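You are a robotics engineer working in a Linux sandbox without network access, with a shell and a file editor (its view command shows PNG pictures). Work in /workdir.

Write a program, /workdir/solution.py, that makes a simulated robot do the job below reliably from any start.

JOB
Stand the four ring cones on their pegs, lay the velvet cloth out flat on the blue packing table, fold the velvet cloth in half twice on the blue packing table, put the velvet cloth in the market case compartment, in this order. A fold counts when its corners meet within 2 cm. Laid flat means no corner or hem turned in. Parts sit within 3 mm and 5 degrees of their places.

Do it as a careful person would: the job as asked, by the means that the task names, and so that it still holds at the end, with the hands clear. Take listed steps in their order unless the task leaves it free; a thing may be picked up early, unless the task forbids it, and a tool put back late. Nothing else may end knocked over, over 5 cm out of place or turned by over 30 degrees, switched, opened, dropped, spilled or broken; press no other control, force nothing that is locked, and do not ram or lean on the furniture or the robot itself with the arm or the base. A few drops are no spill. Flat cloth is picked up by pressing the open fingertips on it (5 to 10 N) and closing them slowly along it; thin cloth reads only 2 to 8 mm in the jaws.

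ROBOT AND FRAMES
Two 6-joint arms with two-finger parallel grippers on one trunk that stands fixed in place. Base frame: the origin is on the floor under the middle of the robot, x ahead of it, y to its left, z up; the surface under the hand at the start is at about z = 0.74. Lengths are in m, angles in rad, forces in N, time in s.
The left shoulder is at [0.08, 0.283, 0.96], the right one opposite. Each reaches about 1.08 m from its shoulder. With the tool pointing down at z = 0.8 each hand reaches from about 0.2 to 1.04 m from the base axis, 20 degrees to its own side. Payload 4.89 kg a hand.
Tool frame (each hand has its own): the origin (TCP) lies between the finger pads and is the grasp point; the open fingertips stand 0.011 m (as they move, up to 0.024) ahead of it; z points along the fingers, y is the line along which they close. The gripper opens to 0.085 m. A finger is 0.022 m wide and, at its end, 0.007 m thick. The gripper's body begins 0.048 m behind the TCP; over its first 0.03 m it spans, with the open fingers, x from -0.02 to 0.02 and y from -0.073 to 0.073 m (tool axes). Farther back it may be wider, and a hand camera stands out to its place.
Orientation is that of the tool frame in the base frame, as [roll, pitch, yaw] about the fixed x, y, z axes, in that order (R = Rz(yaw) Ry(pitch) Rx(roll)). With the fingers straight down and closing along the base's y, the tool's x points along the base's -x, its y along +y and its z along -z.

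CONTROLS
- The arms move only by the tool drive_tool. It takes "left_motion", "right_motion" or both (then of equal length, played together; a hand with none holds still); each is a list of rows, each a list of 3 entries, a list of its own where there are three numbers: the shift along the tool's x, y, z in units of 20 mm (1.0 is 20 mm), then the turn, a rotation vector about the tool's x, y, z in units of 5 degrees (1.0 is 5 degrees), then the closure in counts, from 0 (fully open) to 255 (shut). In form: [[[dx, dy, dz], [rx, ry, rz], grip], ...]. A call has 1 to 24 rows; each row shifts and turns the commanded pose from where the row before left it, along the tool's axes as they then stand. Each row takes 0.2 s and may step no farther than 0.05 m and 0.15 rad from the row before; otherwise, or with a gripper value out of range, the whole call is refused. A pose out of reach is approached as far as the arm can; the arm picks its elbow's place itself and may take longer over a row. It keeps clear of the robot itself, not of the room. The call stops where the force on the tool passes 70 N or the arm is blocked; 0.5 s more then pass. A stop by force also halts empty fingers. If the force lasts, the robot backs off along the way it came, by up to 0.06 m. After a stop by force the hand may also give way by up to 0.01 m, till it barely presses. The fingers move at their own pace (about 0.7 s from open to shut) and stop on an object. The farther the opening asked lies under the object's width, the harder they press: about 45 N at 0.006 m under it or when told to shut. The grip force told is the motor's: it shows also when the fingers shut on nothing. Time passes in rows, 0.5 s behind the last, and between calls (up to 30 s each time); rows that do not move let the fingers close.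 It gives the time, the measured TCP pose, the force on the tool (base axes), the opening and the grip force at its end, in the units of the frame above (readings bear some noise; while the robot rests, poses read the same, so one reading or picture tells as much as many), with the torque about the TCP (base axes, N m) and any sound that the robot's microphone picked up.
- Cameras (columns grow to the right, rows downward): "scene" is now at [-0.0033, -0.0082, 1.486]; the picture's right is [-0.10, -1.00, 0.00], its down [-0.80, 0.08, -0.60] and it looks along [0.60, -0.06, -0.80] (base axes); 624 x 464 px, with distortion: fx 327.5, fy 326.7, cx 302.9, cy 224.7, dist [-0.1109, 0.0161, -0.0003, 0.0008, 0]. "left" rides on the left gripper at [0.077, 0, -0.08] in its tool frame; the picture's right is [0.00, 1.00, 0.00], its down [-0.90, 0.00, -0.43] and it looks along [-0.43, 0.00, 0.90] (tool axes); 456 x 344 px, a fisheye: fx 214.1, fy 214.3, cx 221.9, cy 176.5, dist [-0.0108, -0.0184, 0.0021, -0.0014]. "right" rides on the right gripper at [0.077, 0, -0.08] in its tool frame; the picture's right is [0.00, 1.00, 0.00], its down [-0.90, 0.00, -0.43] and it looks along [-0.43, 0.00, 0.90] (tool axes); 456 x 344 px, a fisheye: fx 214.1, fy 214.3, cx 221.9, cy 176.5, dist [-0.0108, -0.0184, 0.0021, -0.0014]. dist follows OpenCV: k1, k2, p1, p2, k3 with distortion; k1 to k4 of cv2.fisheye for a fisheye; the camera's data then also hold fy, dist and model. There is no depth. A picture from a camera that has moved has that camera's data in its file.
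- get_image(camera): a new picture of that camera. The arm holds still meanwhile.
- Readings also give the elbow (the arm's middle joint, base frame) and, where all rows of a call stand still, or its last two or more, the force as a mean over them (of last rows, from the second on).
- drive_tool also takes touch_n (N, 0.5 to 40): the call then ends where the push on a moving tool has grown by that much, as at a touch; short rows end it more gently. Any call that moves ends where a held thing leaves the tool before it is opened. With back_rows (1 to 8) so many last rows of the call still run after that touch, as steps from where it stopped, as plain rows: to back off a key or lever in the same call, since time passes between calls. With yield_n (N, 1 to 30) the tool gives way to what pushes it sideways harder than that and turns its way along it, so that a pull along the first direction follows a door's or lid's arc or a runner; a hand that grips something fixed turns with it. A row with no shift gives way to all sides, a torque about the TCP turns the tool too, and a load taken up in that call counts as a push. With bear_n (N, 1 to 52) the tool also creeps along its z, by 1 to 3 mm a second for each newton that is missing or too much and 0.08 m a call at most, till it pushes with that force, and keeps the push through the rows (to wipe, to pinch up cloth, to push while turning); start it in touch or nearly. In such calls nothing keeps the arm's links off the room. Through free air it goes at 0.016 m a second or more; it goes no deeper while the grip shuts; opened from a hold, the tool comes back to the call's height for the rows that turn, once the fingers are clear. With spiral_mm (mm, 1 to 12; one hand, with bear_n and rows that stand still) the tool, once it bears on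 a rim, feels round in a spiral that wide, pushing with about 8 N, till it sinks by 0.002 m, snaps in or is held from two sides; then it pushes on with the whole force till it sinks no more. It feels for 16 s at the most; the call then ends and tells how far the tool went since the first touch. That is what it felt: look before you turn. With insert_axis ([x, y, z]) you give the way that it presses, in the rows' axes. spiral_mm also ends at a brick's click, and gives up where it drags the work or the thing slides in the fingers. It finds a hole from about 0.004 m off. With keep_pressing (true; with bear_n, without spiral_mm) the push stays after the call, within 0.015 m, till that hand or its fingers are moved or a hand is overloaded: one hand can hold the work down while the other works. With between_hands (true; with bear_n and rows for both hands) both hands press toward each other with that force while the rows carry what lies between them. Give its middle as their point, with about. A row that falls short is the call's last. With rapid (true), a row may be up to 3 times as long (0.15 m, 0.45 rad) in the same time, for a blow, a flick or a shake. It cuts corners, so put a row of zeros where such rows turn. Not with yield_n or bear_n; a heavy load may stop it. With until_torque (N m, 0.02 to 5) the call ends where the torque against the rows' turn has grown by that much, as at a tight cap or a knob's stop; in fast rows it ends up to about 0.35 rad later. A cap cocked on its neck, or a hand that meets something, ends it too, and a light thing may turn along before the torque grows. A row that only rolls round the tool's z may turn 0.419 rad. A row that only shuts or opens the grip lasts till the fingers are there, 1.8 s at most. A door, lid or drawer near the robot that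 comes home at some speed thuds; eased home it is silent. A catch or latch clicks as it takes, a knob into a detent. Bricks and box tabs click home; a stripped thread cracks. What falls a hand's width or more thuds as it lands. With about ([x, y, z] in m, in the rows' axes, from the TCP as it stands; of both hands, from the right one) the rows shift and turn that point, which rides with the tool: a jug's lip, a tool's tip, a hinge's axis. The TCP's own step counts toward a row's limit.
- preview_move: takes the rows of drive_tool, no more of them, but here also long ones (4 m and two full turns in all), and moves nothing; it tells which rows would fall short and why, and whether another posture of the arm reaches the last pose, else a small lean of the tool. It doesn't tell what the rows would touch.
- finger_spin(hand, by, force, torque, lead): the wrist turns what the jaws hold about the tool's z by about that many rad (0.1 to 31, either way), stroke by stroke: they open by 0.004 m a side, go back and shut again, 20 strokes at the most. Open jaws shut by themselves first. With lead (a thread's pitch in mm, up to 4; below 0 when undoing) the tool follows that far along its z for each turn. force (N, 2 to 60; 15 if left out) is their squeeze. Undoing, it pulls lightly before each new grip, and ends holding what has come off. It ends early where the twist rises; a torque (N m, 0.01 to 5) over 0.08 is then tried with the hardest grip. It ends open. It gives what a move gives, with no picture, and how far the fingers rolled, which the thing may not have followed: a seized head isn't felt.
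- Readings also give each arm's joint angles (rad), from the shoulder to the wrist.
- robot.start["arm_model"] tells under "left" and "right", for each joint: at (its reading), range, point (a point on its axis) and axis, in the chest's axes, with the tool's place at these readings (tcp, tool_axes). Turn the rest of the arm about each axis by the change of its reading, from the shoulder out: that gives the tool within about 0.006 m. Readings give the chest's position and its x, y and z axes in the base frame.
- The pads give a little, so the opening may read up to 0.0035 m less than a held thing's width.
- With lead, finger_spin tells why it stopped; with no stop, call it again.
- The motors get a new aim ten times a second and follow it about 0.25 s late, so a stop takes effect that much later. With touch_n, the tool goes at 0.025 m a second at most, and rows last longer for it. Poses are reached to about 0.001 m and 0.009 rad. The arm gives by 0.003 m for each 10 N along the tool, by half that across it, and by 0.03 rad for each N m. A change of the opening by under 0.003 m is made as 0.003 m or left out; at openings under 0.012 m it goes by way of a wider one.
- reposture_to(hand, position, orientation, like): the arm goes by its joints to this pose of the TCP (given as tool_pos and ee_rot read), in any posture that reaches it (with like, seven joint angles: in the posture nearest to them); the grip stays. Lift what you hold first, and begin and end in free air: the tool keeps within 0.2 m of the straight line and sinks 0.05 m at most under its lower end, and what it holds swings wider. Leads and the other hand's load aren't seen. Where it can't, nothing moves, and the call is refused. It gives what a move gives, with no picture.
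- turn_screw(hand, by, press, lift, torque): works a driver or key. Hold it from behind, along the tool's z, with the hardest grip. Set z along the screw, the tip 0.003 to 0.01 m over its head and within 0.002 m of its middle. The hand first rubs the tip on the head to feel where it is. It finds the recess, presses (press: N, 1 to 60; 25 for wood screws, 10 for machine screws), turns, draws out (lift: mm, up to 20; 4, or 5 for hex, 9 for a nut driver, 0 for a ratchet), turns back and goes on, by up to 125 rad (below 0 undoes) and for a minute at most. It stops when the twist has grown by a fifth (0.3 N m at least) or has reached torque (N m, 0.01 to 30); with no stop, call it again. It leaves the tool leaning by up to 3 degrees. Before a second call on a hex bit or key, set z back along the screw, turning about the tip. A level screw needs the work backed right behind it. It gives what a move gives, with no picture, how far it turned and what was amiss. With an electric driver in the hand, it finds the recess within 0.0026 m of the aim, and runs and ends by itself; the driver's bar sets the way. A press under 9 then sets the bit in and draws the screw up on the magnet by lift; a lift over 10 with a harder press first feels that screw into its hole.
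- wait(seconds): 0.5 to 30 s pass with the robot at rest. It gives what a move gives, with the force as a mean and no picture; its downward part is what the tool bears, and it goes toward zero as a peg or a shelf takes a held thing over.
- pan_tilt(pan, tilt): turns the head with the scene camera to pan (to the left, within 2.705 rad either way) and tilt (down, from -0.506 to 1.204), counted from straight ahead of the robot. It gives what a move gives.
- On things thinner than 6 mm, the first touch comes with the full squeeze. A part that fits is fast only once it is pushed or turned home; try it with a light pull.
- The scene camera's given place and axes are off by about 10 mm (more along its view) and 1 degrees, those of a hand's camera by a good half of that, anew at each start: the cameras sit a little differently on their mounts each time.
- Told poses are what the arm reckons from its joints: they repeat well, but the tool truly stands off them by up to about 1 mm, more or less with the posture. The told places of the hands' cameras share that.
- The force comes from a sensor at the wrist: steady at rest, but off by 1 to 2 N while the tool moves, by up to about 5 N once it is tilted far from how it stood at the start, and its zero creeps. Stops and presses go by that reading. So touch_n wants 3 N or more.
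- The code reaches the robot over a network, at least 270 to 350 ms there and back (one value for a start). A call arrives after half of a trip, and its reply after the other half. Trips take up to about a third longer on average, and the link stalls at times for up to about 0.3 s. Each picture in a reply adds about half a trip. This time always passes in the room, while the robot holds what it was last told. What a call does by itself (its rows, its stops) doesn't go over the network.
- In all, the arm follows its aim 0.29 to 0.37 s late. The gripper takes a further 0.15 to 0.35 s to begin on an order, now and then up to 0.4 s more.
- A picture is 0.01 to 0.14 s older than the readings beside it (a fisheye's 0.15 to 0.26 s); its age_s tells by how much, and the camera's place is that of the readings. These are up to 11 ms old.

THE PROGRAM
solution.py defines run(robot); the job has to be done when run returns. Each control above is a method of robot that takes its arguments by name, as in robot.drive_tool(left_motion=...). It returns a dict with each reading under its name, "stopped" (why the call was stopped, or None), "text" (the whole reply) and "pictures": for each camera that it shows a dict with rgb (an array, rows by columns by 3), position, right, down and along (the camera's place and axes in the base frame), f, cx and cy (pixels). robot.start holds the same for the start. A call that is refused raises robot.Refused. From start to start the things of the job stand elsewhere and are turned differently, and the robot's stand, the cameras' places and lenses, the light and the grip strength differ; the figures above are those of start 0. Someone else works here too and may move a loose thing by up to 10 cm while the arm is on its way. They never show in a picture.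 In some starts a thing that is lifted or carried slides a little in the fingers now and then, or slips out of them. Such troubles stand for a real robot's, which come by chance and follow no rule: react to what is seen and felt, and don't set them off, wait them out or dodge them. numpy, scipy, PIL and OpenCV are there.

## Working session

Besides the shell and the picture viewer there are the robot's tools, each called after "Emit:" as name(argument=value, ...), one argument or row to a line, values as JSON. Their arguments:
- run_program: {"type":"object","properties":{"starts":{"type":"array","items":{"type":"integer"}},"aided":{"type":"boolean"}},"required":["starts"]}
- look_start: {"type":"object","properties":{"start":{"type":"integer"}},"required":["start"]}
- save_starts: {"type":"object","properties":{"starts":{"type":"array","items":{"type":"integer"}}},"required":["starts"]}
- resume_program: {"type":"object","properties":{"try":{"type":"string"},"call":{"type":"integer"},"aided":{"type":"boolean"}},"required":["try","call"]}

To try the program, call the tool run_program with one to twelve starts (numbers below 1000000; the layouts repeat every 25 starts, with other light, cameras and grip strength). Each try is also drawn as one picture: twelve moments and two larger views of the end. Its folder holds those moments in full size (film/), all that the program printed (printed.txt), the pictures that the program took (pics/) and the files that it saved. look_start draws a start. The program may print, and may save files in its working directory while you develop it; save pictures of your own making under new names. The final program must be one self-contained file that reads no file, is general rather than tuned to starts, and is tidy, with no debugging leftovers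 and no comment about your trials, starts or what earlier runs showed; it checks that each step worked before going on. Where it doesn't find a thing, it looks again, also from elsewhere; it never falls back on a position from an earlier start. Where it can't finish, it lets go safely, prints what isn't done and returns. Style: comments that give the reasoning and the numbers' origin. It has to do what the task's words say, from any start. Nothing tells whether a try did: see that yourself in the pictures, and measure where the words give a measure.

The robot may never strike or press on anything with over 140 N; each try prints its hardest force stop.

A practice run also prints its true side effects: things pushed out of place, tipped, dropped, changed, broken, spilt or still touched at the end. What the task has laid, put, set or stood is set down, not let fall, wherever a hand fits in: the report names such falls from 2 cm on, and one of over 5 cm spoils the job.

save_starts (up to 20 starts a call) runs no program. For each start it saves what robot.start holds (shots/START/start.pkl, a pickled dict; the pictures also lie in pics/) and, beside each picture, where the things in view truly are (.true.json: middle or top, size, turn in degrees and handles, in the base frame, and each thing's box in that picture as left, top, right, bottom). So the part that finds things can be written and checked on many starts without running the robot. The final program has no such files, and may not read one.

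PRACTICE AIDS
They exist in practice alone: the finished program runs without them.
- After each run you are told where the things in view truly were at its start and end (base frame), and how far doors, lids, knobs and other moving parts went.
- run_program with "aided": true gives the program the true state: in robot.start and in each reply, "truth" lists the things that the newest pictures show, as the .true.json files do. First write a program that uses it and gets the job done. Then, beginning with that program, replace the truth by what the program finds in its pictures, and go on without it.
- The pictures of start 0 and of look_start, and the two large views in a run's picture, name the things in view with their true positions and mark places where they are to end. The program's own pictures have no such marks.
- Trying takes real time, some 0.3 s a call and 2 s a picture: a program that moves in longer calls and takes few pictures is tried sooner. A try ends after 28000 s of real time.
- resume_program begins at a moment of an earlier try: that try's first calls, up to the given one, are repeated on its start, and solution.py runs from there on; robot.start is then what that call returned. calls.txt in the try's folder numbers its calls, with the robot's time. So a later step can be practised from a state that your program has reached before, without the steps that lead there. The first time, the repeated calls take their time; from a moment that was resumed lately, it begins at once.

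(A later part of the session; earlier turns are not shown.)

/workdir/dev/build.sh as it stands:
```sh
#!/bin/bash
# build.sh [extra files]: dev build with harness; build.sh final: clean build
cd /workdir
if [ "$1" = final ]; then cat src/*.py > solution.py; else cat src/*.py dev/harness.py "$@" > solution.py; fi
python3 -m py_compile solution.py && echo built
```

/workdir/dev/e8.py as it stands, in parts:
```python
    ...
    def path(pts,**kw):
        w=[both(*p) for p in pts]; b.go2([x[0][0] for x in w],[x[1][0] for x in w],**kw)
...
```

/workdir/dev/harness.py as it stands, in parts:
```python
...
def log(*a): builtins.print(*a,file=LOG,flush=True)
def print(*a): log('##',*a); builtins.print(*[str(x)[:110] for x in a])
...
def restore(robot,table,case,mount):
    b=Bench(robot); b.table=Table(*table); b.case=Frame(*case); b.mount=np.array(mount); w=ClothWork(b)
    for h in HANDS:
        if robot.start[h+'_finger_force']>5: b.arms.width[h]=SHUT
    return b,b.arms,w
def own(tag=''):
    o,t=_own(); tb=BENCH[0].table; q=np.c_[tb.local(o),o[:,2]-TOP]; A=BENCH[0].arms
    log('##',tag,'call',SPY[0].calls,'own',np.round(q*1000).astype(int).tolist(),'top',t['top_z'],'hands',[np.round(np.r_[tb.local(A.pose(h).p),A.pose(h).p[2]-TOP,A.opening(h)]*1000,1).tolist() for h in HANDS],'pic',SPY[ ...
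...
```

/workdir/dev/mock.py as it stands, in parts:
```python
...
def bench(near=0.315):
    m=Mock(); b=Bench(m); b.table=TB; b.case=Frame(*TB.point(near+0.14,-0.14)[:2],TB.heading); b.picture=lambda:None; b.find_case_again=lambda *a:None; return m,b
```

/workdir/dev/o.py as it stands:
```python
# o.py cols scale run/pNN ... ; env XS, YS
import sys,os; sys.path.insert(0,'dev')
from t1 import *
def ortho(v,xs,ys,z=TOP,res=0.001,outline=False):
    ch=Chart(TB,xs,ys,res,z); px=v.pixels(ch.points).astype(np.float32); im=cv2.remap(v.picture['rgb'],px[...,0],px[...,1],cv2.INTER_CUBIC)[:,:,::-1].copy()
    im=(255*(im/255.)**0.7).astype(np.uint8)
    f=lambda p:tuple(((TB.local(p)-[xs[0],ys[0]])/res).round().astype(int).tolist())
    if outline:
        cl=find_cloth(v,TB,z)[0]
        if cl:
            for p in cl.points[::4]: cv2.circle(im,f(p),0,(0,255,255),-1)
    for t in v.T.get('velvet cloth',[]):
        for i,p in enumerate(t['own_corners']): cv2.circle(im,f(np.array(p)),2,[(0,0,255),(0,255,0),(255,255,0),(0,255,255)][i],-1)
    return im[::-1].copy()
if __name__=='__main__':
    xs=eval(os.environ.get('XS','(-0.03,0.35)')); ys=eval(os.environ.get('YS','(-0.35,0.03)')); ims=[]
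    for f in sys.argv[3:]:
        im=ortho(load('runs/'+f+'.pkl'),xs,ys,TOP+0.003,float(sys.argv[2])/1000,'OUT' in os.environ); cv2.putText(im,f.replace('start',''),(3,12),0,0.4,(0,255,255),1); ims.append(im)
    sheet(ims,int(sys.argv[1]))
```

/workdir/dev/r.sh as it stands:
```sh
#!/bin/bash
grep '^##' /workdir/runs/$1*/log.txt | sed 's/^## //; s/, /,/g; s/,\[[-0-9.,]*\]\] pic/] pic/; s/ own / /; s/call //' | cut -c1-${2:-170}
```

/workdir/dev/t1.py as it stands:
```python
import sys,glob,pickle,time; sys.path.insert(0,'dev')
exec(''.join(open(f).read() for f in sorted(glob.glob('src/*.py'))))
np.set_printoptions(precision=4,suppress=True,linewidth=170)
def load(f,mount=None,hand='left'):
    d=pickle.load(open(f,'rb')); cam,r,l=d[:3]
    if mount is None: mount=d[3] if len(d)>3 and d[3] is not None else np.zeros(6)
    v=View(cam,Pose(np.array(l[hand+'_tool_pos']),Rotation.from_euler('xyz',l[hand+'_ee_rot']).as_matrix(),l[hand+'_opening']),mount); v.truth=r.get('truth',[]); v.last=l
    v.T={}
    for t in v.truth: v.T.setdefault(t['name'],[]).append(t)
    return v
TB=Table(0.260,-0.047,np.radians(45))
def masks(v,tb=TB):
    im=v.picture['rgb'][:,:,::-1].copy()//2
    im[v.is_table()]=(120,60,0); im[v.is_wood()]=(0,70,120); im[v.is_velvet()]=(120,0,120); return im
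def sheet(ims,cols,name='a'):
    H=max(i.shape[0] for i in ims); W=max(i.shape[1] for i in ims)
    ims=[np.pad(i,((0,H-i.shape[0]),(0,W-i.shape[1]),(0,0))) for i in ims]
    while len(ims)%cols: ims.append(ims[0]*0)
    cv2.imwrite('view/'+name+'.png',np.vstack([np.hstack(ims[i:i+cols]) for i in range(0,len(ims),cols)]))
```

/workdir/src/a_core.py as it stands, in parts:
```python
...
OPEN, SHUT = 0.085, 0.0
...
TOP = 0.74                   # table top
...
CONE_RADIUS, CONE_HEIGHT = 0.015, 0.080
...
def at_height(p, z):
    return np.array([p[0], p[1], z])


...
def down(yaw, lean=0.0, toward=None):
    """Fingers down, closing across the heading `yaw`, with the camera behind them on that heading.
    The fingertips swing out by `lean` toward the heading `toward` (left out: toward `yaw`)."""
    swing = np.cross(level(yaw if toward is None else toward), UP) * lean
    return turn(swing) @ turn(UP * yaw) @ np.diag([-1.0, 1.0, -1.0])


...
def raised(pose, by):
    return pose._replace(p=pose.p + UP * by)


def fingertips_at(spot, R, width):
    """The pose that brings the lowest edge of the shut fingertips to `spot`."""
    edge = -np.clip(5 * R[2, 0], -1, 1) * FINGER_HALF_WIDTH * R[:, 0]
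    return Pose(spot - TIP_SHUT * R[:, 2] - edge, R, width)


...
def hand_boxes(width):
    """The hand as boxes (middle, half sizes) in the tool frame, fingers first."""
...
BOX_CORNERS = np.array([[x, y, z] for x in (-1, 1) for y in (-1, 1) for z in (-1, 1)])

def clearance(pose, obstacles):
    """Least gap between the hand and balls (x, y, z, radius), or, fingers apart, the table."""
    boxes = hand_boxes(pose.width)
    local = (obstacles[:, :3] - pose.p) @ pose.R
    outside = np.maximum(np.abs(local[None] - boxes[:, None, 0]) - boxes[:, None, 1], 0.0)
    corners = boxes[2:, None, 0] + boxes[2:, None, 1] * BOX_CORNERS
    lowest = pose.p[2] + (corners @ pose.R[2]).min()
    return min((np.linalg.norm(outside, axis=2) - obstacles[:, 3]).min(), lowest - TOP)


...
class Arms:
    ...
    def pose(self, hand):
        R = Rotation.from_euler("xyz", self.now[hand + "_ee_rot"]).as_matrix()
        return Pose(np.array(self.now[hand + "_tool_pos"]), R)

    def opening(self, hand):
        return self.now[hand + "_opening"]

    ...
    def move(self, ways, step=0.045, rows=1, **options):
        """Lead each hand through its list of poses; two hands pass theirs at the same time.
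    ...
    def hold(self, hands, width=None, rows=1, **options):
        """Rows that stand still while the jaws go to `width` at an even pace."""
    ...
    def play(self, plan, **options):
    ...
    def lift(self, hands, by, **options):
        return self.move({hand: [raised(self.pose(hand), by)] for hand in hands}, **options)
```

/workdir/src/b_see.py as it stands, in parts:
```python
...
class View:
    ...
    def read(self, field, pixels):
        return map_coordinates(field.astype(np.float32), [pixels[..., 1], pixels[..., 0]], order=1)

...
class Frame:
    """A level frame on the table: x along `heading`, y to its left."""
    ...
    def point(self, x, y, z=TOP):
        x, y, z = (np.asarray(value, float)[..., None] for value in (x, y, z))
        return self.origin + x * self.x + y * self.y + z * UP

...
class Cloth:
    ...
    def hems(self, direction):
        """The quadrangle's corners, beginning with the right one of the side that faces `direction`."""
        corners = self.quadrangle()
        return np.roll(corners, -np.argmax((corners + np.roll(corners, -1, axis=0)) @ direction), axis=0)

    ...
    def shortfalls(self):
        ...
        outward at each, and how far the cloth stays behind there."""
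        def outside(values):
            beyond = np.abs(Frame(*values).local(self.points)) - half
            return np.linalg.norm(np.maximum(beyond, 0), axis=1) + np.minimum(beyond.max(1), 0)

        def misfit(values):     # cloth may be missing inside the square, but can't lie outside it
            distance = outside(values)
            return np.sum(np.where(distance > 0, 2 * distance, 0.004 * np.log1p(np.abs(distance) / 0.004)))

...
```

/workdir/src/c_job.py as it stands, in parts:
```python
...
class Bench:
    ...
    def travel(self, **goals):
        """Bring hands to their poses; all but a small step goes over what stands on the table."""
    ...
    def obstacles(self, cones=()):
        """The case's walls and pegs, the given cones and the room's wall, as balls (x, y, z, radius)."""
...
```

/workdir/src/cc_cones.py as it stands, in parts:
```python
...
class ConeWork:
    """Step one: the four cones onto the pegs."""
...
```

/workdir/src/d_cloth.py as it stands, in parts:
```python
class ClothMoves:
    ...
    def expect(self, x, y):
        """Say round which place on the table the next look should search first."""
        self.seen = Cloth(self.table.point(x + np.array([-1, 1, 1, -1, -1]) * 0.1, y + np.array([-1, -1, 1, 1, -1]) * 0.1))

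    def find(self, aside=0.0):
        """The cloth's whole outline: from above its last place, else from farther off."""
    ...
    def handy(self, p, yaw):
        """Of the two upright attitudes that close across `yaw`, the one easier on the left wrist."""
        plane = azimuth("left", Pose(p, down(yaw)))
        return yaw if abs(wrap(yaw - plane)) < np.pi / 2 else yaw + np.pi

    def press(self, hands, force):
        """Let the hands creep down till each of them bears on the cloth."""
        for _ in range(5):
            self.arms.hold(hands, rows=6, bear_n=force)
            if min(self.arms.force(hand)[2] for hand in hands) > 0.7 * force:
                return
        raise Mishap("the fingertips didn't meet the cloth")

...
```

View /workdir/view/a.png

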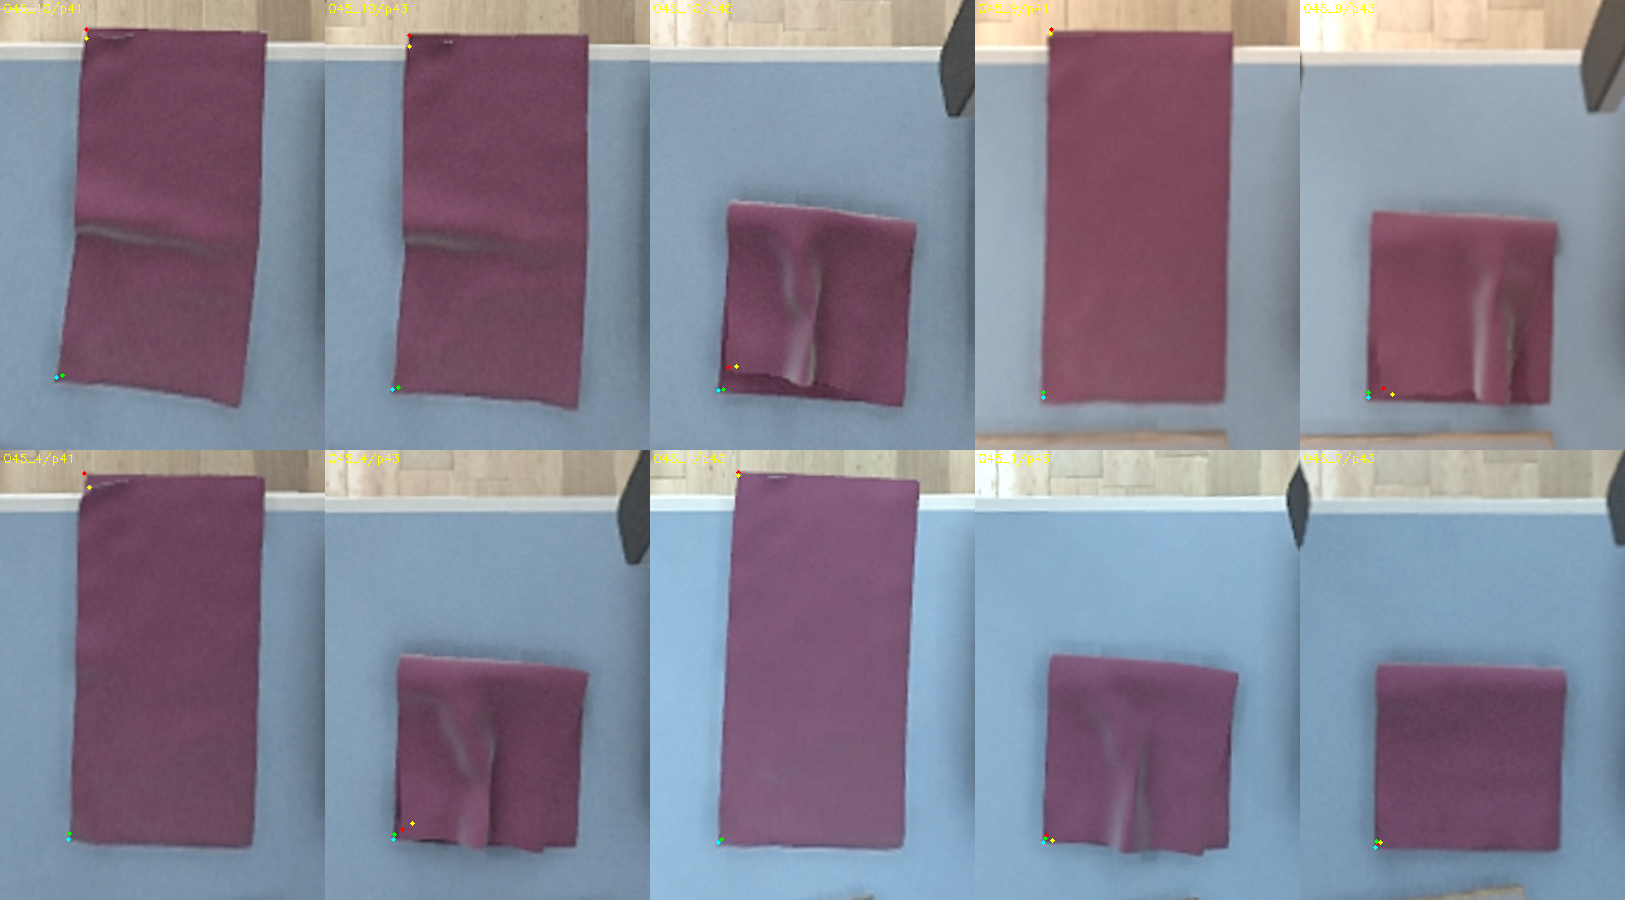

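```bash
cd /workdir; cat dev/seg.py; for s in 0 3 7 11 1 5 8 6 9 4 10; do c=$(grep -m1 '^## take_at_edge' runs/045_start$s/log.txt | awk '{print $4}'); echo "== $s"; for k in 0 1 2 3 4 5; do grep -E "^    own $((c+k)) " runs/045_start$s/log.txt | sed -E 's/, /,/g; s/\],\[[-0-9,]*\]\]$/]/' ; done; done
```

```text
# seg.py run_start from to : compact per-call lines
import sys,re,ast
f,a,b=sys.argv[1],int(sys.argv[2]),int(sys.argv[3]); cur={}
for l in open('runs/%s/log.txt'%f):
    m=re.match(r'call (\d+) t (\S+) (\{.*?\}) (.*)',l)
    if m and a<=int(m[1])<=b:
        hs=re.findall(r'\(\[.*?\], (\S+), (\S+), \[(.*?)\]\)',m[4]); cur=(m[1],m[3].replace("'",'').replace(' ',''),' '.join('o%.1f g%.0f F%s'%(float(o)*1000,float(g),F.replace(' ','')) for o,g,F in hs),m[4].split(')')[-1][:70] if 'stopped' in m[4] else '')
    m=re.match(r'\s+own (\d+) (.*) hands (.*)',l)
    if m and a<=int(m[1])<=b: print(cur[0],cur[1],m[2].replace(' ',''),m[3].replace(' ',''),cur[2],cur[3])
== 0
    own 213 [[447,29,-1],[441,-263,2],[438,-266,6],[448,22,6]] hands [[501,37,4]
    own 214 [[448,-101,145],[441,-263,2],[438,-266,6],[446,-125,138]] hands [[496,-118,155]
    own 215 [[442,-229,64],[441,-263,2],[438,-266,6],[450,-244,45]] hands [[496,-238,68]
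    own 216 [[442,-255,31],[441,-263,2],[438,-266,6],[457,-258,14]] hands [[496,-238,68]
    own 217 [[442,-263,10],[440,-264,1],[438,-266,2],[445,-262,4]] hands [[494,-264,66]
    own 218 [[442,-263,10],[440,-264,1],[438,-266,2],[445,-262,4]] hands [[495,-261,121]
== 3
    own 202 [[446,29,-6],[439,-263,2],[438,-268,4],[443,23,10]] hands [[501,37,4]
    own 203 [[447,-103,149],[439,-263,2],[438,-268,4],[440,-128,136]] hands [[498,-118,156]
    own 204 [[442,-238,59],[439,-263,2],[438,-268,4],[458,-255,27]] hands [[497,-239,67]
    own 205 [[438,-249,34],[439,-263,2],[438,-268,4],[455,-262,13]] hands [[497,-239,67]
    own 206 [[442,-262,20],[439,-263,1],[438,-267,2],[442,-265,4]] hands [[496,-265,66]
    own 207 [[442,-262,20],[439,-263,1],[438,-267,2],[442,-265,4]] hands [[497,-261,121]
== 7
    own 203 [[446,28,-4],[440,-264,2],[439,-269,5],[446,21,12]] hands [[500,36,4]
    own 204 [[450,-102,148],[440,-264,2],[439,-269,5],[443,-122,137]] hands [[499,-120,156]
    own 205 [[446,-247,52],[440,-264,2],[439,-269,5],[457,-255,31]] hands [[497,-241,66]
    own 206 [[444,-257,36],[440,-264,2],[439,-269,5],[455,-262,18]] hands [[497,-241,67]
    own 207 [[441,-265,11],[440,-264,1],[439,-269,2],[443,-264,4]] hands [[497,-268,66]
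    own 208 [[441,-265,11],[440,-264,1],[439,-269,2],[443,-264,4]] hands [[496,-263,120]
== 11
    own 193 [[445,29,-4],[438,-261,2],[437,-267,5],[444,24,11]] hands [[501,37,4]
    own 194 [[449,-95,144],[438,-261,2],[437,-267,5],[441,-132,134]] hands [[497,-120,155]
    own 195 [[442,-238,60],[438,-261,2],[437,-267,5],[458,-257,27]] hands [[496,-241,67]
    own 196 [[440,-256,33],[438,-261,2],[437,-267,5],[456,-263,12]] hands [[495,-241,67]
    own 197 [[440,-265,13],[438,-261,1],[437,-267,2],[442,-267,4]] hands [[496,-267,66]
    own 198 [[440,-265,13],[438,-261,1],[437,-267,2],[442,-267,4]] hands [[494,-264,120]
== 1
    own 211 [[452,31,-3],[438,-263,2],[435,-266,6],[452,27,2]] hands [[500,36,4]
    own 212 [[452,-100,147],[438,-263,2],[435,-266,6],[449,-106,140]] hands [[495,-118,155]
    own 213 [[442,-229,66],[438,-263,2],[435,-266,6],[440,-227,56]] hands [[488,-240,67]
    own 214 [[441,-251,48],[438,-263,2],[435,-266,6],[440,-247,41]] hands [[488,-240,67]
    own 215 [[438,-261,8],[437,-263,2],[435,-266,4],[442,-265,5]] hands [[486,-266,66]
    own 216 [[438,-261,8],[437,-263,2],[435,-266,4],[442,-265,5]] hands [[488,-261,121]
== 5
    own 200 [[450,30,-3],[437,-261,2],[436,-267,4],[447,23,10]] hands [[500,37,4]
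    own 201 [[448,-102,146],[437,-261,2],[436,-267,4],[442,-119,136]] hands [[494,-118,155]
    own 202 [[441,-229,61],[437,-261,2],[436,-267,4],[442,-238,43]] hands [[490,-238,67]
    own 203 [[441,-250,40],[437,-261,2],[436,-267,4],[448,-254,21]] hands [[490,-238,67]
    own 204 [[442,-259,11],[437,-261,2],[436,-267,3],[441,-257,6]] hands [[490,-264,66]
    own 205 [[442,-259,11],[437,-261,2],[436,-267,3],[441,-257,6]] hands [[489,-259,121]
== 8
    own 204 [[448,30,-3],[437,-261,1],[438,-266,8],[445,25,8]] hands [[501,37,4]
    own 205 [[447,-106,143],[437,-261,1],[438,-266,8],[445,-134,135]] hands [[497,-118,155]
    own 206 [[441,-236,56],[437,-261,1],[438,-266,8],[444,-247,36]] hands [[493,-239,67]
    own 207 [[441,-253,29],[437,-261,1],[438,-266,8],[454,-257,10]] hands [[493,-239,67]
    own 208 [[441,-260,13],[437,-261,1],[437,-265,7],[441,-258,8]] hands [[493,-265,66]
    own 209 [[441,-260,13],[437,-261,1],[437,-265,7],[441,-258,8]] hands [[493,-261,121]
== 6
    own 209 [[448,27,-3],[437,-265,2],[436,-269,9],[451,18,1]] hands [[500,36,4]
    own 210 [[446,-107,146],[437,-265,2],[436,-269,9],[448,-115,136]] hands [[495,-122,156]
    own 211 [[439,-235,59],[437,-265,2],[436,-269,9],[443,-235,48]] hands [[491,-242,66]
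    own 212 [[439,-255,37],[437,-265,2],[436,-269,9],[445,-253,26]] hands [[491,-242,66]
    own 213 [[437,-260,17],[437,-265,1],[434,-269,2],[442,-256,13]] hands [[488,-269,65]
    own 214 [[437,-260,17],[437,-265,1],[434,-269,2],[442,-256,13]] hands [[489,-264,120]
== 9
    own 199 [[443,29,-3],[435,-263,2],[435,-267,6],[441,24,9]] hands [[501,37,4]
    own 200 [[451,-90,143],[435,-263,2],[435,-267,6],[438,-130,135]] hands [[497,-120,156]
    own 201 [[441,-241,52],[435,-263,2],[435,-267,6],[470,-259,19]] hands [[495,-241,67]
    own 202 [[447,-259,17],[435,-263,2],[435,-267,6],[472,-258,5]] hands [[495,-241,67]
    own 203 [[447,-260,10],[435,-263,2],[435,-267,5],[455,-265,6]] hands [[494,-267,65]
    own 204 [[447,-260,10],[435,-263,2],[435,-267,5],[455,-265,6]] hands [[494,-262,120]
== 4
    own 204 [[450,30,-3],[436,-259,1],[434,-263,2],[453,19,3]] hands [[501,36,4]
    own 205 [[448,-103,145],[435,-259,1],[434,-263,2],[448,-113,133]] hands [[495,-118,155]
    own 206 [[442,-233,57],[435,-259,1],[434,-263,2],[444,-227,45]] hands [[492,-239,66]
    own 207 [[442,-251,30],[435,-259,1],[434,-263,2],[450,-247,21]] hands [[492,-239,66]
    own 208 [[442,-255,18],[435,-259,1],[434,-263,2],[450,-250,14]] hands [[492,-264,65]
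    own 209 [[442,-255,18],[435,-259,1],[434,-263,2],[450,-250,14]] hands [[491,-261,121]
== 10
    own 224 [[447,20,1],[438,-262,2],[433,-264,7],[446,12,7]] hands [[500,37,4]
    own 225 [[446,-110,138],[438,-263,2],[434,-264,7],[447,-136,124]] hands [[497,-120,155]
    own 226 [[444,-235,47],[438,-263,2],[434,-264,7],[453,-243,22]] hands [[496,-240,67]
    own 227 [[443,-246,13],[438,-263,2],[434,-264,7],[449,-245,6]] hands [[495,-240,67]
    own 228 [[443,-246,10],[438,-263,2],[434,-264,7],[449,-245,6]] hands [[495,-266,65]
    own 229 [[443,-246,10],[438,-263,2],[434,-264,7],[449,-245,6]] hands [[496,-262,120]
```

```bash
cd /workdir; for s in 5 6 8; do c=$(grep -n -m1 'cloth, trying' runs/045_start$s/log.txt | cut -d: -f1); head -$c runs/045_start$s/log.txt | grep '^call' | tail -3 | cut -c1-150; done;  dev/r.sh 045_start2 200 | head -40
```

```text
call 222 t 538.3 {} ([0.5614, 0.3638, 0.7414], 0.0459, 0.1, [-0.9, 2.3, -0.5]) 
call 223 t 540.9 {'touch_n': 5} ([0.5887, 0.3343, 0.7418], 0.0459, 0.1, [-0.9, 1.3, -0.8]) 
call 224 t 543.3 {} ([0.5886, 0.3344, 0.7461], 0.0139, 0.0, [-1.1, 2.0, -1.5]) stopped in row 4 (left hand): the held thing left the tool; the command
call 232 t 585.0 {'touch_n': 5} ([0.5893, 0.3341, 0.7421], 0.0465, 0.1, [0.6, -0.1, 1.1]) 
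call 233 t 586.8 {} ([0.589, 0.3343, 0.7457], 0.0145, 0.1, [1.1, -0.1, 0.8]) 
call 234 t 589.1 {} ([0.5891, 0.3343, 0.7457], 0.0055, 1.9, [0.3, 0.2, 0.7]) stopped in row 1 (left hand): the held thing left the tool; the commanded
call 227 t 538.5 {'touch_n': 5} ([0.5861, 0.331, 0.7436], 0.0464, 0.2, [-1.6, 3.0, 4.6]) 
call 228 t 540.3 {} ([0.5859, 0.3314, 0.7465], 0.014, 0.1, [-1.3, 2.6, 4.6]) 
call 229 t 542.5 {} ([0.586, 0.3314, 0.7465], 0.0056, 1.5, [-1.5, 2.4, 4.6]) stopped in row 1 (left hand): the held thing left the tool; the commanded
variant 0.006
case [0.6174 0.1143 0.8323] table [ 0.2588 -0.0486  0.7894] mount [0.0029 0.006  0.0008 0.0007 0.0071 0.0035] pic 5
case err [-1.591   0.2879] 0.7
case [0.6177 0.1141 0.8322] table [ 0.2588 -0.0486  0.7894] mount [0.0029 0.006  0.0008 0.0007 0.0071 0.0035] pic 6
case err [-1.3138  0.1163] 0.7
survey 0 [([-1.5,1.4,0.0],0,0),([-4.3,0.6,0.0],0,0),([-2.7,2.6,0.0],0,0),([-3.2,1.6,0.0],0,0)] pic 7
take 0.03 w 0.046 o 0.03 lean 0 z 0.042 22
seat True [ 1.2 -0.7 -0.4] 30
case [0.6161 0.1147 0.8397] table [ 0.2588 -0.0486  0.7894] mount [0.0029 0.006  0.0008 0.0007 0.0071 0.0035] pic 10
case err [-1.9433  0.6862] 0.1
survey 1 [([-1.9,0.8,0.0],0,0),([-3.1,1.9,0.0],0,0),([-3.8,2.2,0.0],0,0)] pic 11
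take 0.03 w 0.046 o 0.03 lean 0 z 0.042 43
seat True [ 0.4 -0.2  0.7] 50
case [0.6152 0.1153 0.8453] table [ 0.2588 -0.0486  0.7894] mount [0.0029 0.006  0.0008 0.0007 0.0071 0.0035] pic 14
case err [-1.8264  0.3321] 0.4
survey 2 [([-1.9,1.1,0.0],0,0),([-2.6,1.8,0.0],0,0)] pic 15
take 0.03 w 0.046 o 0.03 lean 0 z 0.042 64
cones,trying again: stopped in row 6 (left hand): the held thing left the tool; the commanded pose is now the measured one
case [0.6148 0.1153 0.8452] table [ 0.2588 -0.0486  0.7894] mount [0.0029 0.006  0.0008 0.0007 0.0071 0.0035] pic 17
case err [-2.2062  0.3361] 0.4
survey 2 [([-2.2,1.1,0.0],0,0),([-2.0,-1.2,12.9],106,90)] pic 18
close ([-2.2,-0.2,3.7],94,90) pic 20
cones,trying again: the jaws didn't get round a cone
case [0.6178 0.1126 0.8475] table [ 0.2588 -0.0486  0.7894] mount [0.0029 0.006  0.0008 0.0007 0.0071 0.0035] pic 21
case err [-1.2373  0.6219] 0.6
survey 2 [([-1.1,1.0,0.0],0,0),([-1.3,-1.4,13.8],102,91)] pic 22
close ([-2.1,-0.8,3.9],95,91) pic 24
cones,trying again: the jaws didn't get round a cone
case [0.6166 0.1139 0.8466] table [ 0.2588 -0.0486  0.7894] mount [0.0029 0.006  0.0008 0.0007 0.0071 0.0035] pic 25
case err [-2.3702  0.8945] 0.5
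survey 2 [([-1.7,0.7,0.0],0,0),([-0.5,-0.6,13.5],102,90)] pic 26
close ([-1.3,-0.0,3.9],95,90) pic 28
cones,trying again: the jaws didn't get round a cone
case [0.62   0.1115 0.8396] table [ 0.2588 -0.0486  0.7894] mount [0.0029 0.006  0.0008 0.0007 0.0071 0.0035] pic 29
case err [-1.0114  0.5302] 0.1
survey 2 [([-1.8,1.0,0.0],0,0),([0.1,-1.0,20.7],82,90)] pic 30
close ([-1.6,-0.4,3.7],95,90) pic 32
cones,trying again: the jaws didn't get round a cone
case [0.6292 0.1003 0.8733] table [ 0.2588 -0.0486  0.7894] mount [0.0029 0.006  0.0008 0.0007 0.0071 0.0035] pic 33
case err [-0.7934  0.2803] 0.0
```

```bash
cd /workdir; grep -E '^call' runs/045_start2/log.txt | awk '$2>=62 && $2<=125' | cut -c1-260 | sed 's/stopped in row/S/; s/the commanded pose is now the measured one//' | head -50; XS="(0.25,0.6)" YS="(-0.48,-0.2)" python3 dev/o.py 4 0.9 045_start2/p17 045_start2/p18 045_start2/p19 045_start2/p23 045_start2/p31 045_start2/p35 045_start2/p47 045_start2/p75
```

```text
call 62 t 140.3 {'touch_n': 6} ([0.7716, -0.0119, 0.7815], 0.0465, 0.1, [-0.3, 0.1, 0.4]) 
call 63 t 141.8 {} ([0.7716, -0.0119, 0.7815], 0.0305, 0.1, [-0.2, 0.4, 0.3]) 
call 64 t 143.3 {} ([0.7716, -0.0119, 0.7816], 0.03, 33.0, [0.0, 0.1, 0.4]) 
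call 65 t 144.6 {} ([0.7702, -0.0122, 0.8295], 0.03, 32.6, [0.4, -0.2, -0.9]) 
call 66 t 146.6 {} ([0.7316, 0.0331, 0.8301], 0.0, 24.3, [0.3, -0.3, 0.1]) S 6 (left hand): the held thing left the tool; 
call 67 t 148.4 {} ([0.7317, 0.0329, 0.8303], 0.0465, 0.1, [0.1, 0.2, 0.0]) ([0.2799, -0.2699, 1.05], 0.0853, 0.1, [0.1, -0.4, 0.5]) 
call 68 t 149.9 {} ([0.7311, 0.0332, 0.9495], 0.0465, 0.1, [0.0, 0.0, -0.6]) ([0.28, -0.2699, 1.05], 0.0853, 0.1, [0.1, -0.6, -0.1]) 
call 69 t 151.1 {} ([0.2799, -0.2699, 1.05], 0.0853, 0.1, [-0.1, -0.4, -0.3]) 
call 70 t 157.4 {} ([0.5998, 0.1687, 0.9499], 0.072, 0.1, [0.5, -0.1, -0.6]) 
call 71 t 161.0 {} ([0.5341, 0.2367, 0.9343], 0.0828, 0.1, [1.1, 0.2, -1.0]) 
call 73 t 164.3 {} ([0.7054, 0.0253, 0.9326], 0.0828, 0.1, [0.7, 0.9, -1.0]) 
call 75 t 167.3 {} ([0.6969, 0.0826, 0.8551], 0.0828, 0.0, [0.1, 0.4, -0.6]) 
call 77 t 170.0 {} ([0.6166, 0.0239, 0.8551], 0.0828, 0.1, [0.0, 0.4, -0.2]) 
call 79 t 177.7 {} ([0.6561, 0.0226, 0.949], 0.0587, 0.0, [0.1, 0.9, -0.6]) 
call 80 t 181.5 {} ([0.6774, 0.0211, 0.8544], 0.0465, 0.1, [0.1, 0.2, -0.1]) 
call 81 t 182.6 {} ([0.6796, 0.0205, 0.8445], 0.0465, 0.0, [0.6, 0.6, -0.1]) 
call 82 t 186.4 {'touch_n': 6} ([0.6911, 0.0149, 0.7754], 0.0465, 0.1, [0.1, 0.7, 0.1]) 
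call 83 t 192.3 {} ([0.6909, 0.015, 0.7755], 0.036, 16.2, [0.1, 0.7, 0.2]) 
call 84 t 198.2 {} ([0.6908, 0.0151, 0.7758], 0.0355, 31.8, [-0.1, 0.7, 1.2]) 
call 85 t 199.7 {} ([0.6915, 0.015, 0.7752], 0.046, 0.0, [0.2, 0.3, 0.1]) 
call 86 t 201.7 {} ([0.6767, 0.0212, 0.8545], 0.046, 0.1, [0.6, 0.7, -0.8]) 
call 87 t 203.2 {} ([0.6768, 0.0212, 0.8543], 0.058, 0.1, [0.4, 0.8, -0.8]) ([0.2798, -0.2701, 1.05], 0.0853, 0.0, [0.0, -0.3, 0.2]) 
call 88 t 204.7 {} ([0.6767, 0.0213, 0.9491], 0.058, 0.1, [0.7, 0.6, -0.8]) ([0.28, -0.2701, 1.05], 0.0853, 0.1, [0.2, -0.2, 0.3]) 
call 89 t 205.9 {} ([0.2798, -0.2701, 1.05], 0.0853, 0.0, [0.1, -0.5, 0.3]) 
call 90 t 212.2 {} ([0.581, 0.1667, 0.9507], 0.0767, 0.0, [0.6, 0.4, -1.1]) 
call 91 t 215.5 {} ([0.5344, 0.2369, 0.9349], 0.084, 0.2, [0.5, 0.4, -0.8]) 
call 93 t 218.7 {} ([0.7051, 0.0248, 0.935], 0.084, 0.1, [0.7, 0.6, -0.6]) 
call 95 t 221.8 {} ([0.6694, 0.102, 0.8547], 0.084, 0.0, [0.5, 0.2, -1.0]) 
call 97 t 224.7 {} ([0.6513, 0.0034, 0.8549], 0.084, 0.1, [1.0, -0.5, -1.3]) 
call 99 t 230.6 {} ([0.6476, -0.0357, 0.832], 0.0387, 0.1, [0.9, 1.8, 0.5]) 
call 100 t 231.7 {} ([0.6523, -0.0305, 0.8245], 0.0387, 0.1, [1.0, 0.8, 1.3]) 
call 101 t 235.5 {'touch_n': 6} ([0.6836, 0.0036, 0.7711], 0.0393, 0.7, [1.8, 0.2, 1.3]) 
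call 102 t 241.4 {} ([0.6836, 0.0036, 0.7713], 0.0352, 15.8, [0.3, 1.7, 1.2]) 
call 103 t 247.4 {} ([0.6835, 0.0035, 0.7714], 0.0352, 31.5, [0.5, 1.3, 1.5]) 
call 104 t 248.9 {} ([0.6835, 0.0035, 0.7714], 0.0387, 0.1, [0.8, 1.3, 1.0]) 
call 105 t 250.8 {} ([0.6474, -0.0357, 0.8324], 0.0387, 0.1, [1.6, 1.3, -0.2]) 
call 106 t 252.3 {} ([0.6474, -0.0359, 0.8323], 0.0508, 0.1, [1.3, 1.2, 0.0]) ([0.2798, -0.2699, 1.0501], 0.0853, 0.0, [0.1, 0.1, 0.3]) 
call 107 t 253.8 {} ([0.6477, -0.0355, 0.9499], 0.0508, 0.0, [1.0, 1.1, 0.2]) ([0.2799, -0.2699, 1.0501], 0.0853, 0.1, [0.2, -0.2, 0.2]) 
call 108 t 255.0 {} ([0.2798, -0.2699, 1.0501], 0.0853, 0.0, [-0.2, -0.2, 0.3]) 
call 109 t 258.7 {} ([0.5364, 0.2377, 0.9354], 0.0828, 0.0, [0.5, 0.4, -1.1]) 
call 111 t 262.1 {} ([0.7063, 0.0258, 0.9342], 0.0828, 0.0, [0.4, 0.6, -1.6]) 
call 113 t 265.3 {} ([0.7047, 0.0768, 0.855], 0.0828, 0.0, [0.9, 0.4, -1.6]) 
call 115 t 268.1 {} ([0.615, 0.0319, 0.855], 0.0828, 0.0, [0.1, 0.6, -0.6]) 
call 117 t 276.1 {} ([0.6564, 0.0233, 0.9497], 0.0587, 0.1, [-0.1, 0.6, -1.1]) 
call 118 t 279.8 {} ([0.6788, 0.0195, 0.8543], 0.0455, 0.1, [0.5, 0.9, -0.1]) 
call 119 t 280.9 {} ([0.6791, 0.0192, 0.8452], 0.0455, 0.0, [0.3, 0.7, -0.3]) 
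call 120 t 284.7 {'touch_n': 6} ([0.6938, 0.0153, 0.7765], 0.0455, 0.0, [0.0, 0.5, 0.1]) 
call 121 t 290.6 {} ([0.6933, 0.0155, 0.7765], 0.0355, 15.7, [-0.6, 0.2, 0.1]) 
call 122 t 296.5 {} ([0.6931, 0.0156, 0.7772], 0.0352, 30.9, [-1.3, 0.4, 1.7]) 
call 123 t 298.0 {} ([0.6943, 0.0155, 0.7761], 0.0465, 0.0, [0.0, 0.3, -0.2]) 
```

View /workdir/view/a.png

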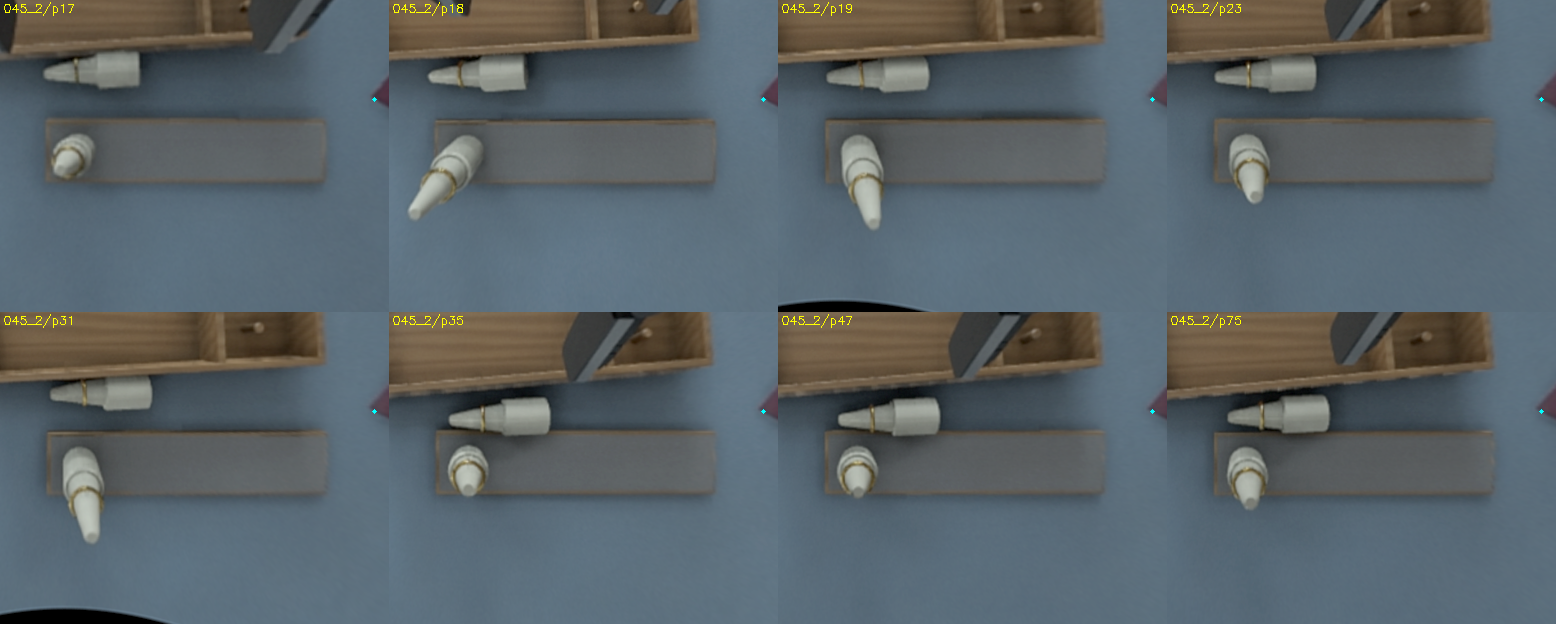

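```bash
cd /workdir
cat > dev/mk.py <<'E'
# mk.py run_start:call ... -> dev/states.py with restore args keyed by robot time
import sys,re,os,ast
S={}
if os.path.exists('dev/states.py'): exec(open('dev/states.py').read().split('\n')[0]); S=STATES
for a in sys.argv[1:]:
    run,call=a.split(':'); last=None
    for l in open('runs/%s/log.txt'%run):
        m=re.match(r'## case \[(.*?)\] table \[(.*?)\] mount \[(.*?)\]',l)
        if m: last=[[float(x) for x in m[i].split()] for i in (2,1,3)]
        m=re.match(r'call (\d+) t (\S+)',l)
        if m and int(m[1])==int(call): S[float(m[2])]=(a,last); print(a,m[2]); break
open('dev/states.py','w').write('STATES=%r\n'%S+'''def resume(robot):
    k=min(STATES,key=lambda t:abs(t-robot.start['t'])); log('## resumed',STATES[k][0],k,robot.start['t']); return (STATES[k][0],)+restore(robot,*STATES[k][1])
''')
E
python3 dev/mk.py 045_start9:204 045_start4:209 045_start10:215 045_start2:69; grep -E '^(call )?(204|205)\b' runs/045_start9/calls.txt | cut -c1-150
python3 - <<'E'
p='src/a_core.py'; s=open(p).read()
def rep(a,b):
    global s
    assert s.count(a)==1,(a,s.count(a)); s=s.replace(a,b)
rep('''def clearance(pose, obstacles):
    """Least gap between the hand and balls (x, y, z, radius), or, fingers apart, the table."""
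    boxes = hand_boxes(pose.width)
    local = (obstacles[:, :3] - pose.p) @ pose.R
    outside = np.maximum(np.abs(local[None] - boxes[:, None, 0]) - boxes[:, None, 1], 0.0)
    corners = boxes[2:, None, 0] + boxes[2:, None, 1] * BOX_CORNERS
    lowest = pose.p[2] + (corners @ pose.R[2]).min()
    return min((np.linalg.norm(outside, axis=2) - obstacles[:, 3]).min(), lowest - TOP)
''','''def box_distance(beyond):
    """Distance from a box, below zero inside it, of points that lie `beyond` its faces."""
    return np.linalg.norm(np.maximum(beyond, 0.0), axis=-1) + np.minimum(beyond.max(-1), 0.0)


def clearance(pose, obstacles):
    """Least gap between the hand and balls (x, y, z, radius), or, fingers apart, the table.
    The room between the fingers counts as hand, since they would close on what is there."""
    boxes = hand_boxes(pose.width)
    corners = boxes[2:, None, 0] + boxes[2:, None, 1] * BOX_CORNERS
    lowest = pose.p[2] + (corners @ pose.R[2]).min()
    boxes[0, 1, 1] += boxes[0, 0, 1]
    boxes[0, 0, 1] = 0.0
    local = (obstacles[:, :3] - pose.p) @ pose.R
    gaps = box_distance(np.abs(local[None] - boxes[:, None, 0]) - boxes[:, None, 1]) - obstacles[:, 3]
    return min(gaps.min(), lowest - TOP)
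''')
open(p,'w').write(s)
p='src/b_see.py'; s=open(p).read()
rep('''        def outside(values):
            beyond = np.abs(Frame(*values).local(self.points)) - half
            return np.linalg.norm(np.maximum(beyond, 0), axis=1) + np.minimum(beyond.max(1), 0)

''','')
rep('distance = outside(values)','distance = box_distance(np.abs(Frame(*values).local(self.points)) - half)')
open(p,'w').write(s)
E
cat > dev/x12.py <<'E'
def dev_run(robot):
    tag,b,A,w=resume(robot); T=b.table
    if 'start2:' in tag: return ConeWork(b).run()
    w.folds=2; w.open_side=-T.x; w.expect(0.51,-0.19)
    if 'start10:' in tag:
        w.folds=1; w.expect(0.51,-0.12); w.find()
        R=down(w.handy(T.point(0.5,-0.13),T.heading))
        p=fingertips_at(T.point(0.46,-0.135,TOP+0.003),R,0.023)
        b.travel(left=raised(p,0.04)); A.move({'left':[raised(p,0.004)]},step=0.01,touch_n=4); w.press(['left'],4); own('pressed'); A.lift(['left'],0.04,step=0.02); own('lifted'); w.find(); return
    cloth=w.find(); a,bb,c,d=cloth.hems(-T.y); corner=bb if T.local(bb)[0]<T.local(a)[0] else a
    R=down(w.handy(corner,T.heading+np.pi/2))
    p=fingertips_at(at_height(corner+0.074*T.x+0.014*T.y,TOP+0.006),R,0.023)
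    b.travel(left=raised(p,0.05)); A.move({'left':[raised(p,0.004)]},step=0.01,touch_n=4); w.press(['left'],4); own('pressed'); A.lift(['left'],0.04,step=0.02); own('lifted'); w.find()
    p=p._replace(p=p.p+0.06*T.y)
    b.travel(left=raised(p,0.05)); A.move({'left':[raised(p,0.004)]},step=0.01,touch_n=4); w.press(['left'],4); own('pressed'); A.lift(['left'],0.04,step=0.02); own('lifted'); w.find()
E
dev/build.sh dev/states.py dev/x12.py
```

```text
045_start9:204 499.5
045_start4:209 514.1
045_start10:215 518.5
045_start2:69 151.1
204 499.5 s drive_tool
205 503.3 s drive_tool
built
```

```bash
cd /workdir; cat > dev/ed.py <<'E'
class Ed:
    def __init__(s,p): s.p='/workdir/src/'+p; s.s=open(s.p).read()
    def __call__(s,a,b):
        assert s.s.count(a)==1,(a,s.s.count(a)); s.s=s.s.replace(a,b); open(s.p,'w').write(s.s); return s
E
python3 - <<'E'
import sys; sys.path.insert(0,'dev')
from ed import Ed
r=Ed('cc_cones.py')
r('''    def best_grip(self, cone, others):
        obstacles = self.bench.obstacles(others)
''','''    def obstacles(self, middle, others):
        """All that a hand on the cone at `middle` must avoid; a peg inside the cone isn't in its way."""
        balls = self.bench.obstacles(others)
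        return balls[np.linalg.norm(balls[:, :3] - middle, axis=1) > CONE_RADIUS - 0.002]

    def best_grip(self, cone, others):
        obstacles = self.obstacles(cone.foot + 0.02 * cone.axis, others)
''')
r('''        obstacles = self.bench.obstacles(others)
        across = grip''','''        obstacles = self.obstacles(middles[0], others)
        across = grip''')
r('''    GAPS = ((0.008, 0.008, 0.0), (0.004, 0.004, 0.002), (0.001, 0.008, 0.005), (0.008, 0.001, 0.005))
''','''    GAPS = ((0.008, 0.008, 0.0), (0.004, 0.004, 0.002), (0.001, 0.008, 0.005), (0.008, 0.001, 0.005),
            (-0.002, 0.011, 0.011), (0.011, -0.002, 0.011))     # a finger may edge the cone off a wall
''')
r=Ed('d_cloth.py')
r('''        arms, weak, ready = self.arms, hands, min(0.0057, 0.0023 * layers)
        for _ in range(3):
            arms.play({hand: [(np.zeros(3), np.zeros(3), ready if hand in weak else SHUT)] for hand in hands})
            arms.hold(hands, SHUT)
''','''        arms, weak, ready = self.arms, hands, min(0.0057, 0.0023 * layers)
        for _ in range(3):
            with suppress(Slip):
                arms.play({hand: [(np.zeros(3), np.zeros(3), ready if hand in weak else SHUT)] for hand in hands})
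            with suppress(Slip):
                arms.hold(hands, SHUT)
''')
r('''        6 mm, so they are brought there first. Returns the least and the greatest opening."""''',
'''        6 mm, so they are brought there first. Cloth that gives way between them is reported as lost,
        so only the openings count: returns the least and the greatest."""''')
r('''        arms.move({"left": [raised(arms.pose("left"), 0.004)._replace(width=0.014)]}, rows=4)
''','''        with suppress(Slip):
            arms.move({"left": [raised(arms.pose("left"), 0.004)._replace(width=0.014)]}, rows=4)
''')
r('STROKE_END = 0.006','STROKE_END = 0.009')
r=Ed('a_core.py')
r('''class Unfinished(Exception):''','''class Slip(Mishap):
    """The robot reports that a held thing has left the fingers."""


class Unfinished(Exception):''')
r('''            if stopped and by_feel and "left the tool" not in stopped and "its limit" not in stopped:
''','''            if stopped and "left the tool" in stopped:
                raise Slip("something slipped from the fingers")
            if stopped and by_feel and "its limit" not in stopped:
''')
r('from collections import namedtuple\n','from collections import namedtuple\nfrom contextlib import suppress\n')
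E
dev/build.sh dev/states.py dev/x12.py
```

```text
built
```

Emit:
resume_program(
  try="045_start2",
  call=69,
  aided=true,
)

```text
start 2: the program ran to its end; ended at 1065 s after 415 calls; force stops 0; side effects: none; picture: runs/046_start2/film.png
truly, at the start (base frame, m): market case middle [0.619, 0.114, 0.756], turned -133.0 degrees; ring cone middle [0.862, 0.078, 0.786], turned 135.0 degrees; ring cone middle [0.816, 0.033, 0.786], turned 135.0 degrees; ring cone middle [0.771, -0.012, 0.786], turned 135.0 degrees; ring cone middle [0.725, -0.057, 0.786], turned 135.0 degrees; velvet cloth middle [0.949, 0.301, 0.755], its own corners [[0.97, 0.364, 0.741], [0.883, 0.323, 0.741], [0.879, 0.163, 0.741], [1.029, 0.34, 0.741]], 35% lying open; blue packing table top [0.902, 0.23, 0.74], turned 135.0 degrees; market case compartment top [0.593, 0.085, 0.746], turned -133.0 degrees; grey cone board middle [0.794, 0.011, 0.743], turned -135.0 degrees
truly, at the end (base frame, m): market case middle [0.619, 0.11, 0.756], turned -130.0 degrees; ring cone middle [0.624, 0.235, 0.786], turned -174.0 degrees; ring cone middle [0.663, 0.201, 0.786], turned -135.0 degrees; ring cone middle [0.703, 0.167, 0.786], turned -82.0 degrees; ring cone middle [0.742, 0.133, 0.786], turned 140.0 degrees; velvet cloth middle [0.949, 0.301, 0.755], its own corners [[0.97, 0.364, 0.741], [0.883, 0.323, 0.741], [0.879, 0.163, 0.741], [1.029, 0.34, 0.741]], 35% lying open; blue packing table top [0.902, 0.23, 0.74], turned 135.0 degrees; market case compartment top [0.594, 0.08, 0.746], turned -130.0 degrees; grey cone board middle [0.794, 0.011, 0.743], turned -135.0 degrees
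cones, trying again: the jaws didn't get round a cone
cones, trying again: the jaws didn't get round a cone
cones, trying again: the jaws didn't get round a cone
cones, trying again: the jaws didn't get round a cone
cones, trying again: the jaws didn't get round a cone
cones, trying again: the jaws didn't get round a cone
cones, trying again: the jaws didn't get round a cone
cones, trying again: the jaws didn't get round a cone
cones, trying again: the jaws didn't get round a cone
cones, trying again: the jaws didn't get round a cone
cones, trying again: the jaws didn't get round a cone
cones, trying again: the jaws didn't get round a cone
cones, trying again: the jaws didn't get round a cone
cones, trying again: the jaws didn't get round a cone
cones, trying again: the jaws didn't get round a cone
cones, trying again: the jaws didn't get round a cone
cones, trying again: the jaws didn't get round a cone
cones, trying again: the jaws didn't get round a cone
CRASH Unfinished('not all cones are on their pegs')
```

Emit:
resume_program(
  try="045_start9",
  call=204,
  aided=true,
)

```text
start 9: the program ran to its end; ended at 550 s after 18 calls; force stops 0; side effects: none; picture: runs/047_start9/film.png
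truly, at the start (base frame, m): market case middle [0.61, 0.112, 0.756], turned -140.0 degrees; ring cone middle [0.88, 0.115, 0.786], turned 136.0 degrees; ring cone middle [0.836, 0.069, 0.786], turned 136.0 degrees; ring cone middle [0.791, 0.023, 0.786], turned 136.0 degrees; ring cone middle [0.747, -0.023, 0.786], turned 136.0 degrees; velvet cloth middle [0.949, 0.301, 0.755], its own corners [[0.97, 0.364, 0.741], [0.883, 0.323, 0.741], [0.879, 0.163, 0.741], [1.029, 0.34, 0.741]], 35% lying open; blue packing table top [0.902, 0.23, 0.74], turned 135.0 degrees; market case compartment top [0.58, 0.087, 0.746], turned -140.0 degrees; grey cone board middle [0.814, 0.046, 0.743], turned -134.0 degrees
truly, at the end (base frame, m): market case middle [0.92, 0.417, 0.756], turned -141.0 degrees; ring cone middle [0.946, 0.539, 0.786], turned 176.0 degrees; ring cone middle [0.979, 0.499, 0.786], turned 136.0 degrees; ring cone middle [1.012, 0.459, 0.786], turned 135.0 degrees; ring cone middle [1.045, 0.418, 0.786], turned 136.0 degrees; velvet cloth middle [0.756, 0.173, 0.745], its own corners [[0.758, 0.082, 0.75], [0.754, 0.073, 0.742], [0.757, 0.07, 0.745], [0.769, 0.086, 0.746]], 27% lying open; blue packing table top [0.902, 0.23, 0.74], turned 135.0 degrees; market case compartment top [0.889, 0.392, 0.746], turned -141.0 degrees; grey cone board middle [0.814, 0.046, 0.743], turned -134.0 degrees
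```

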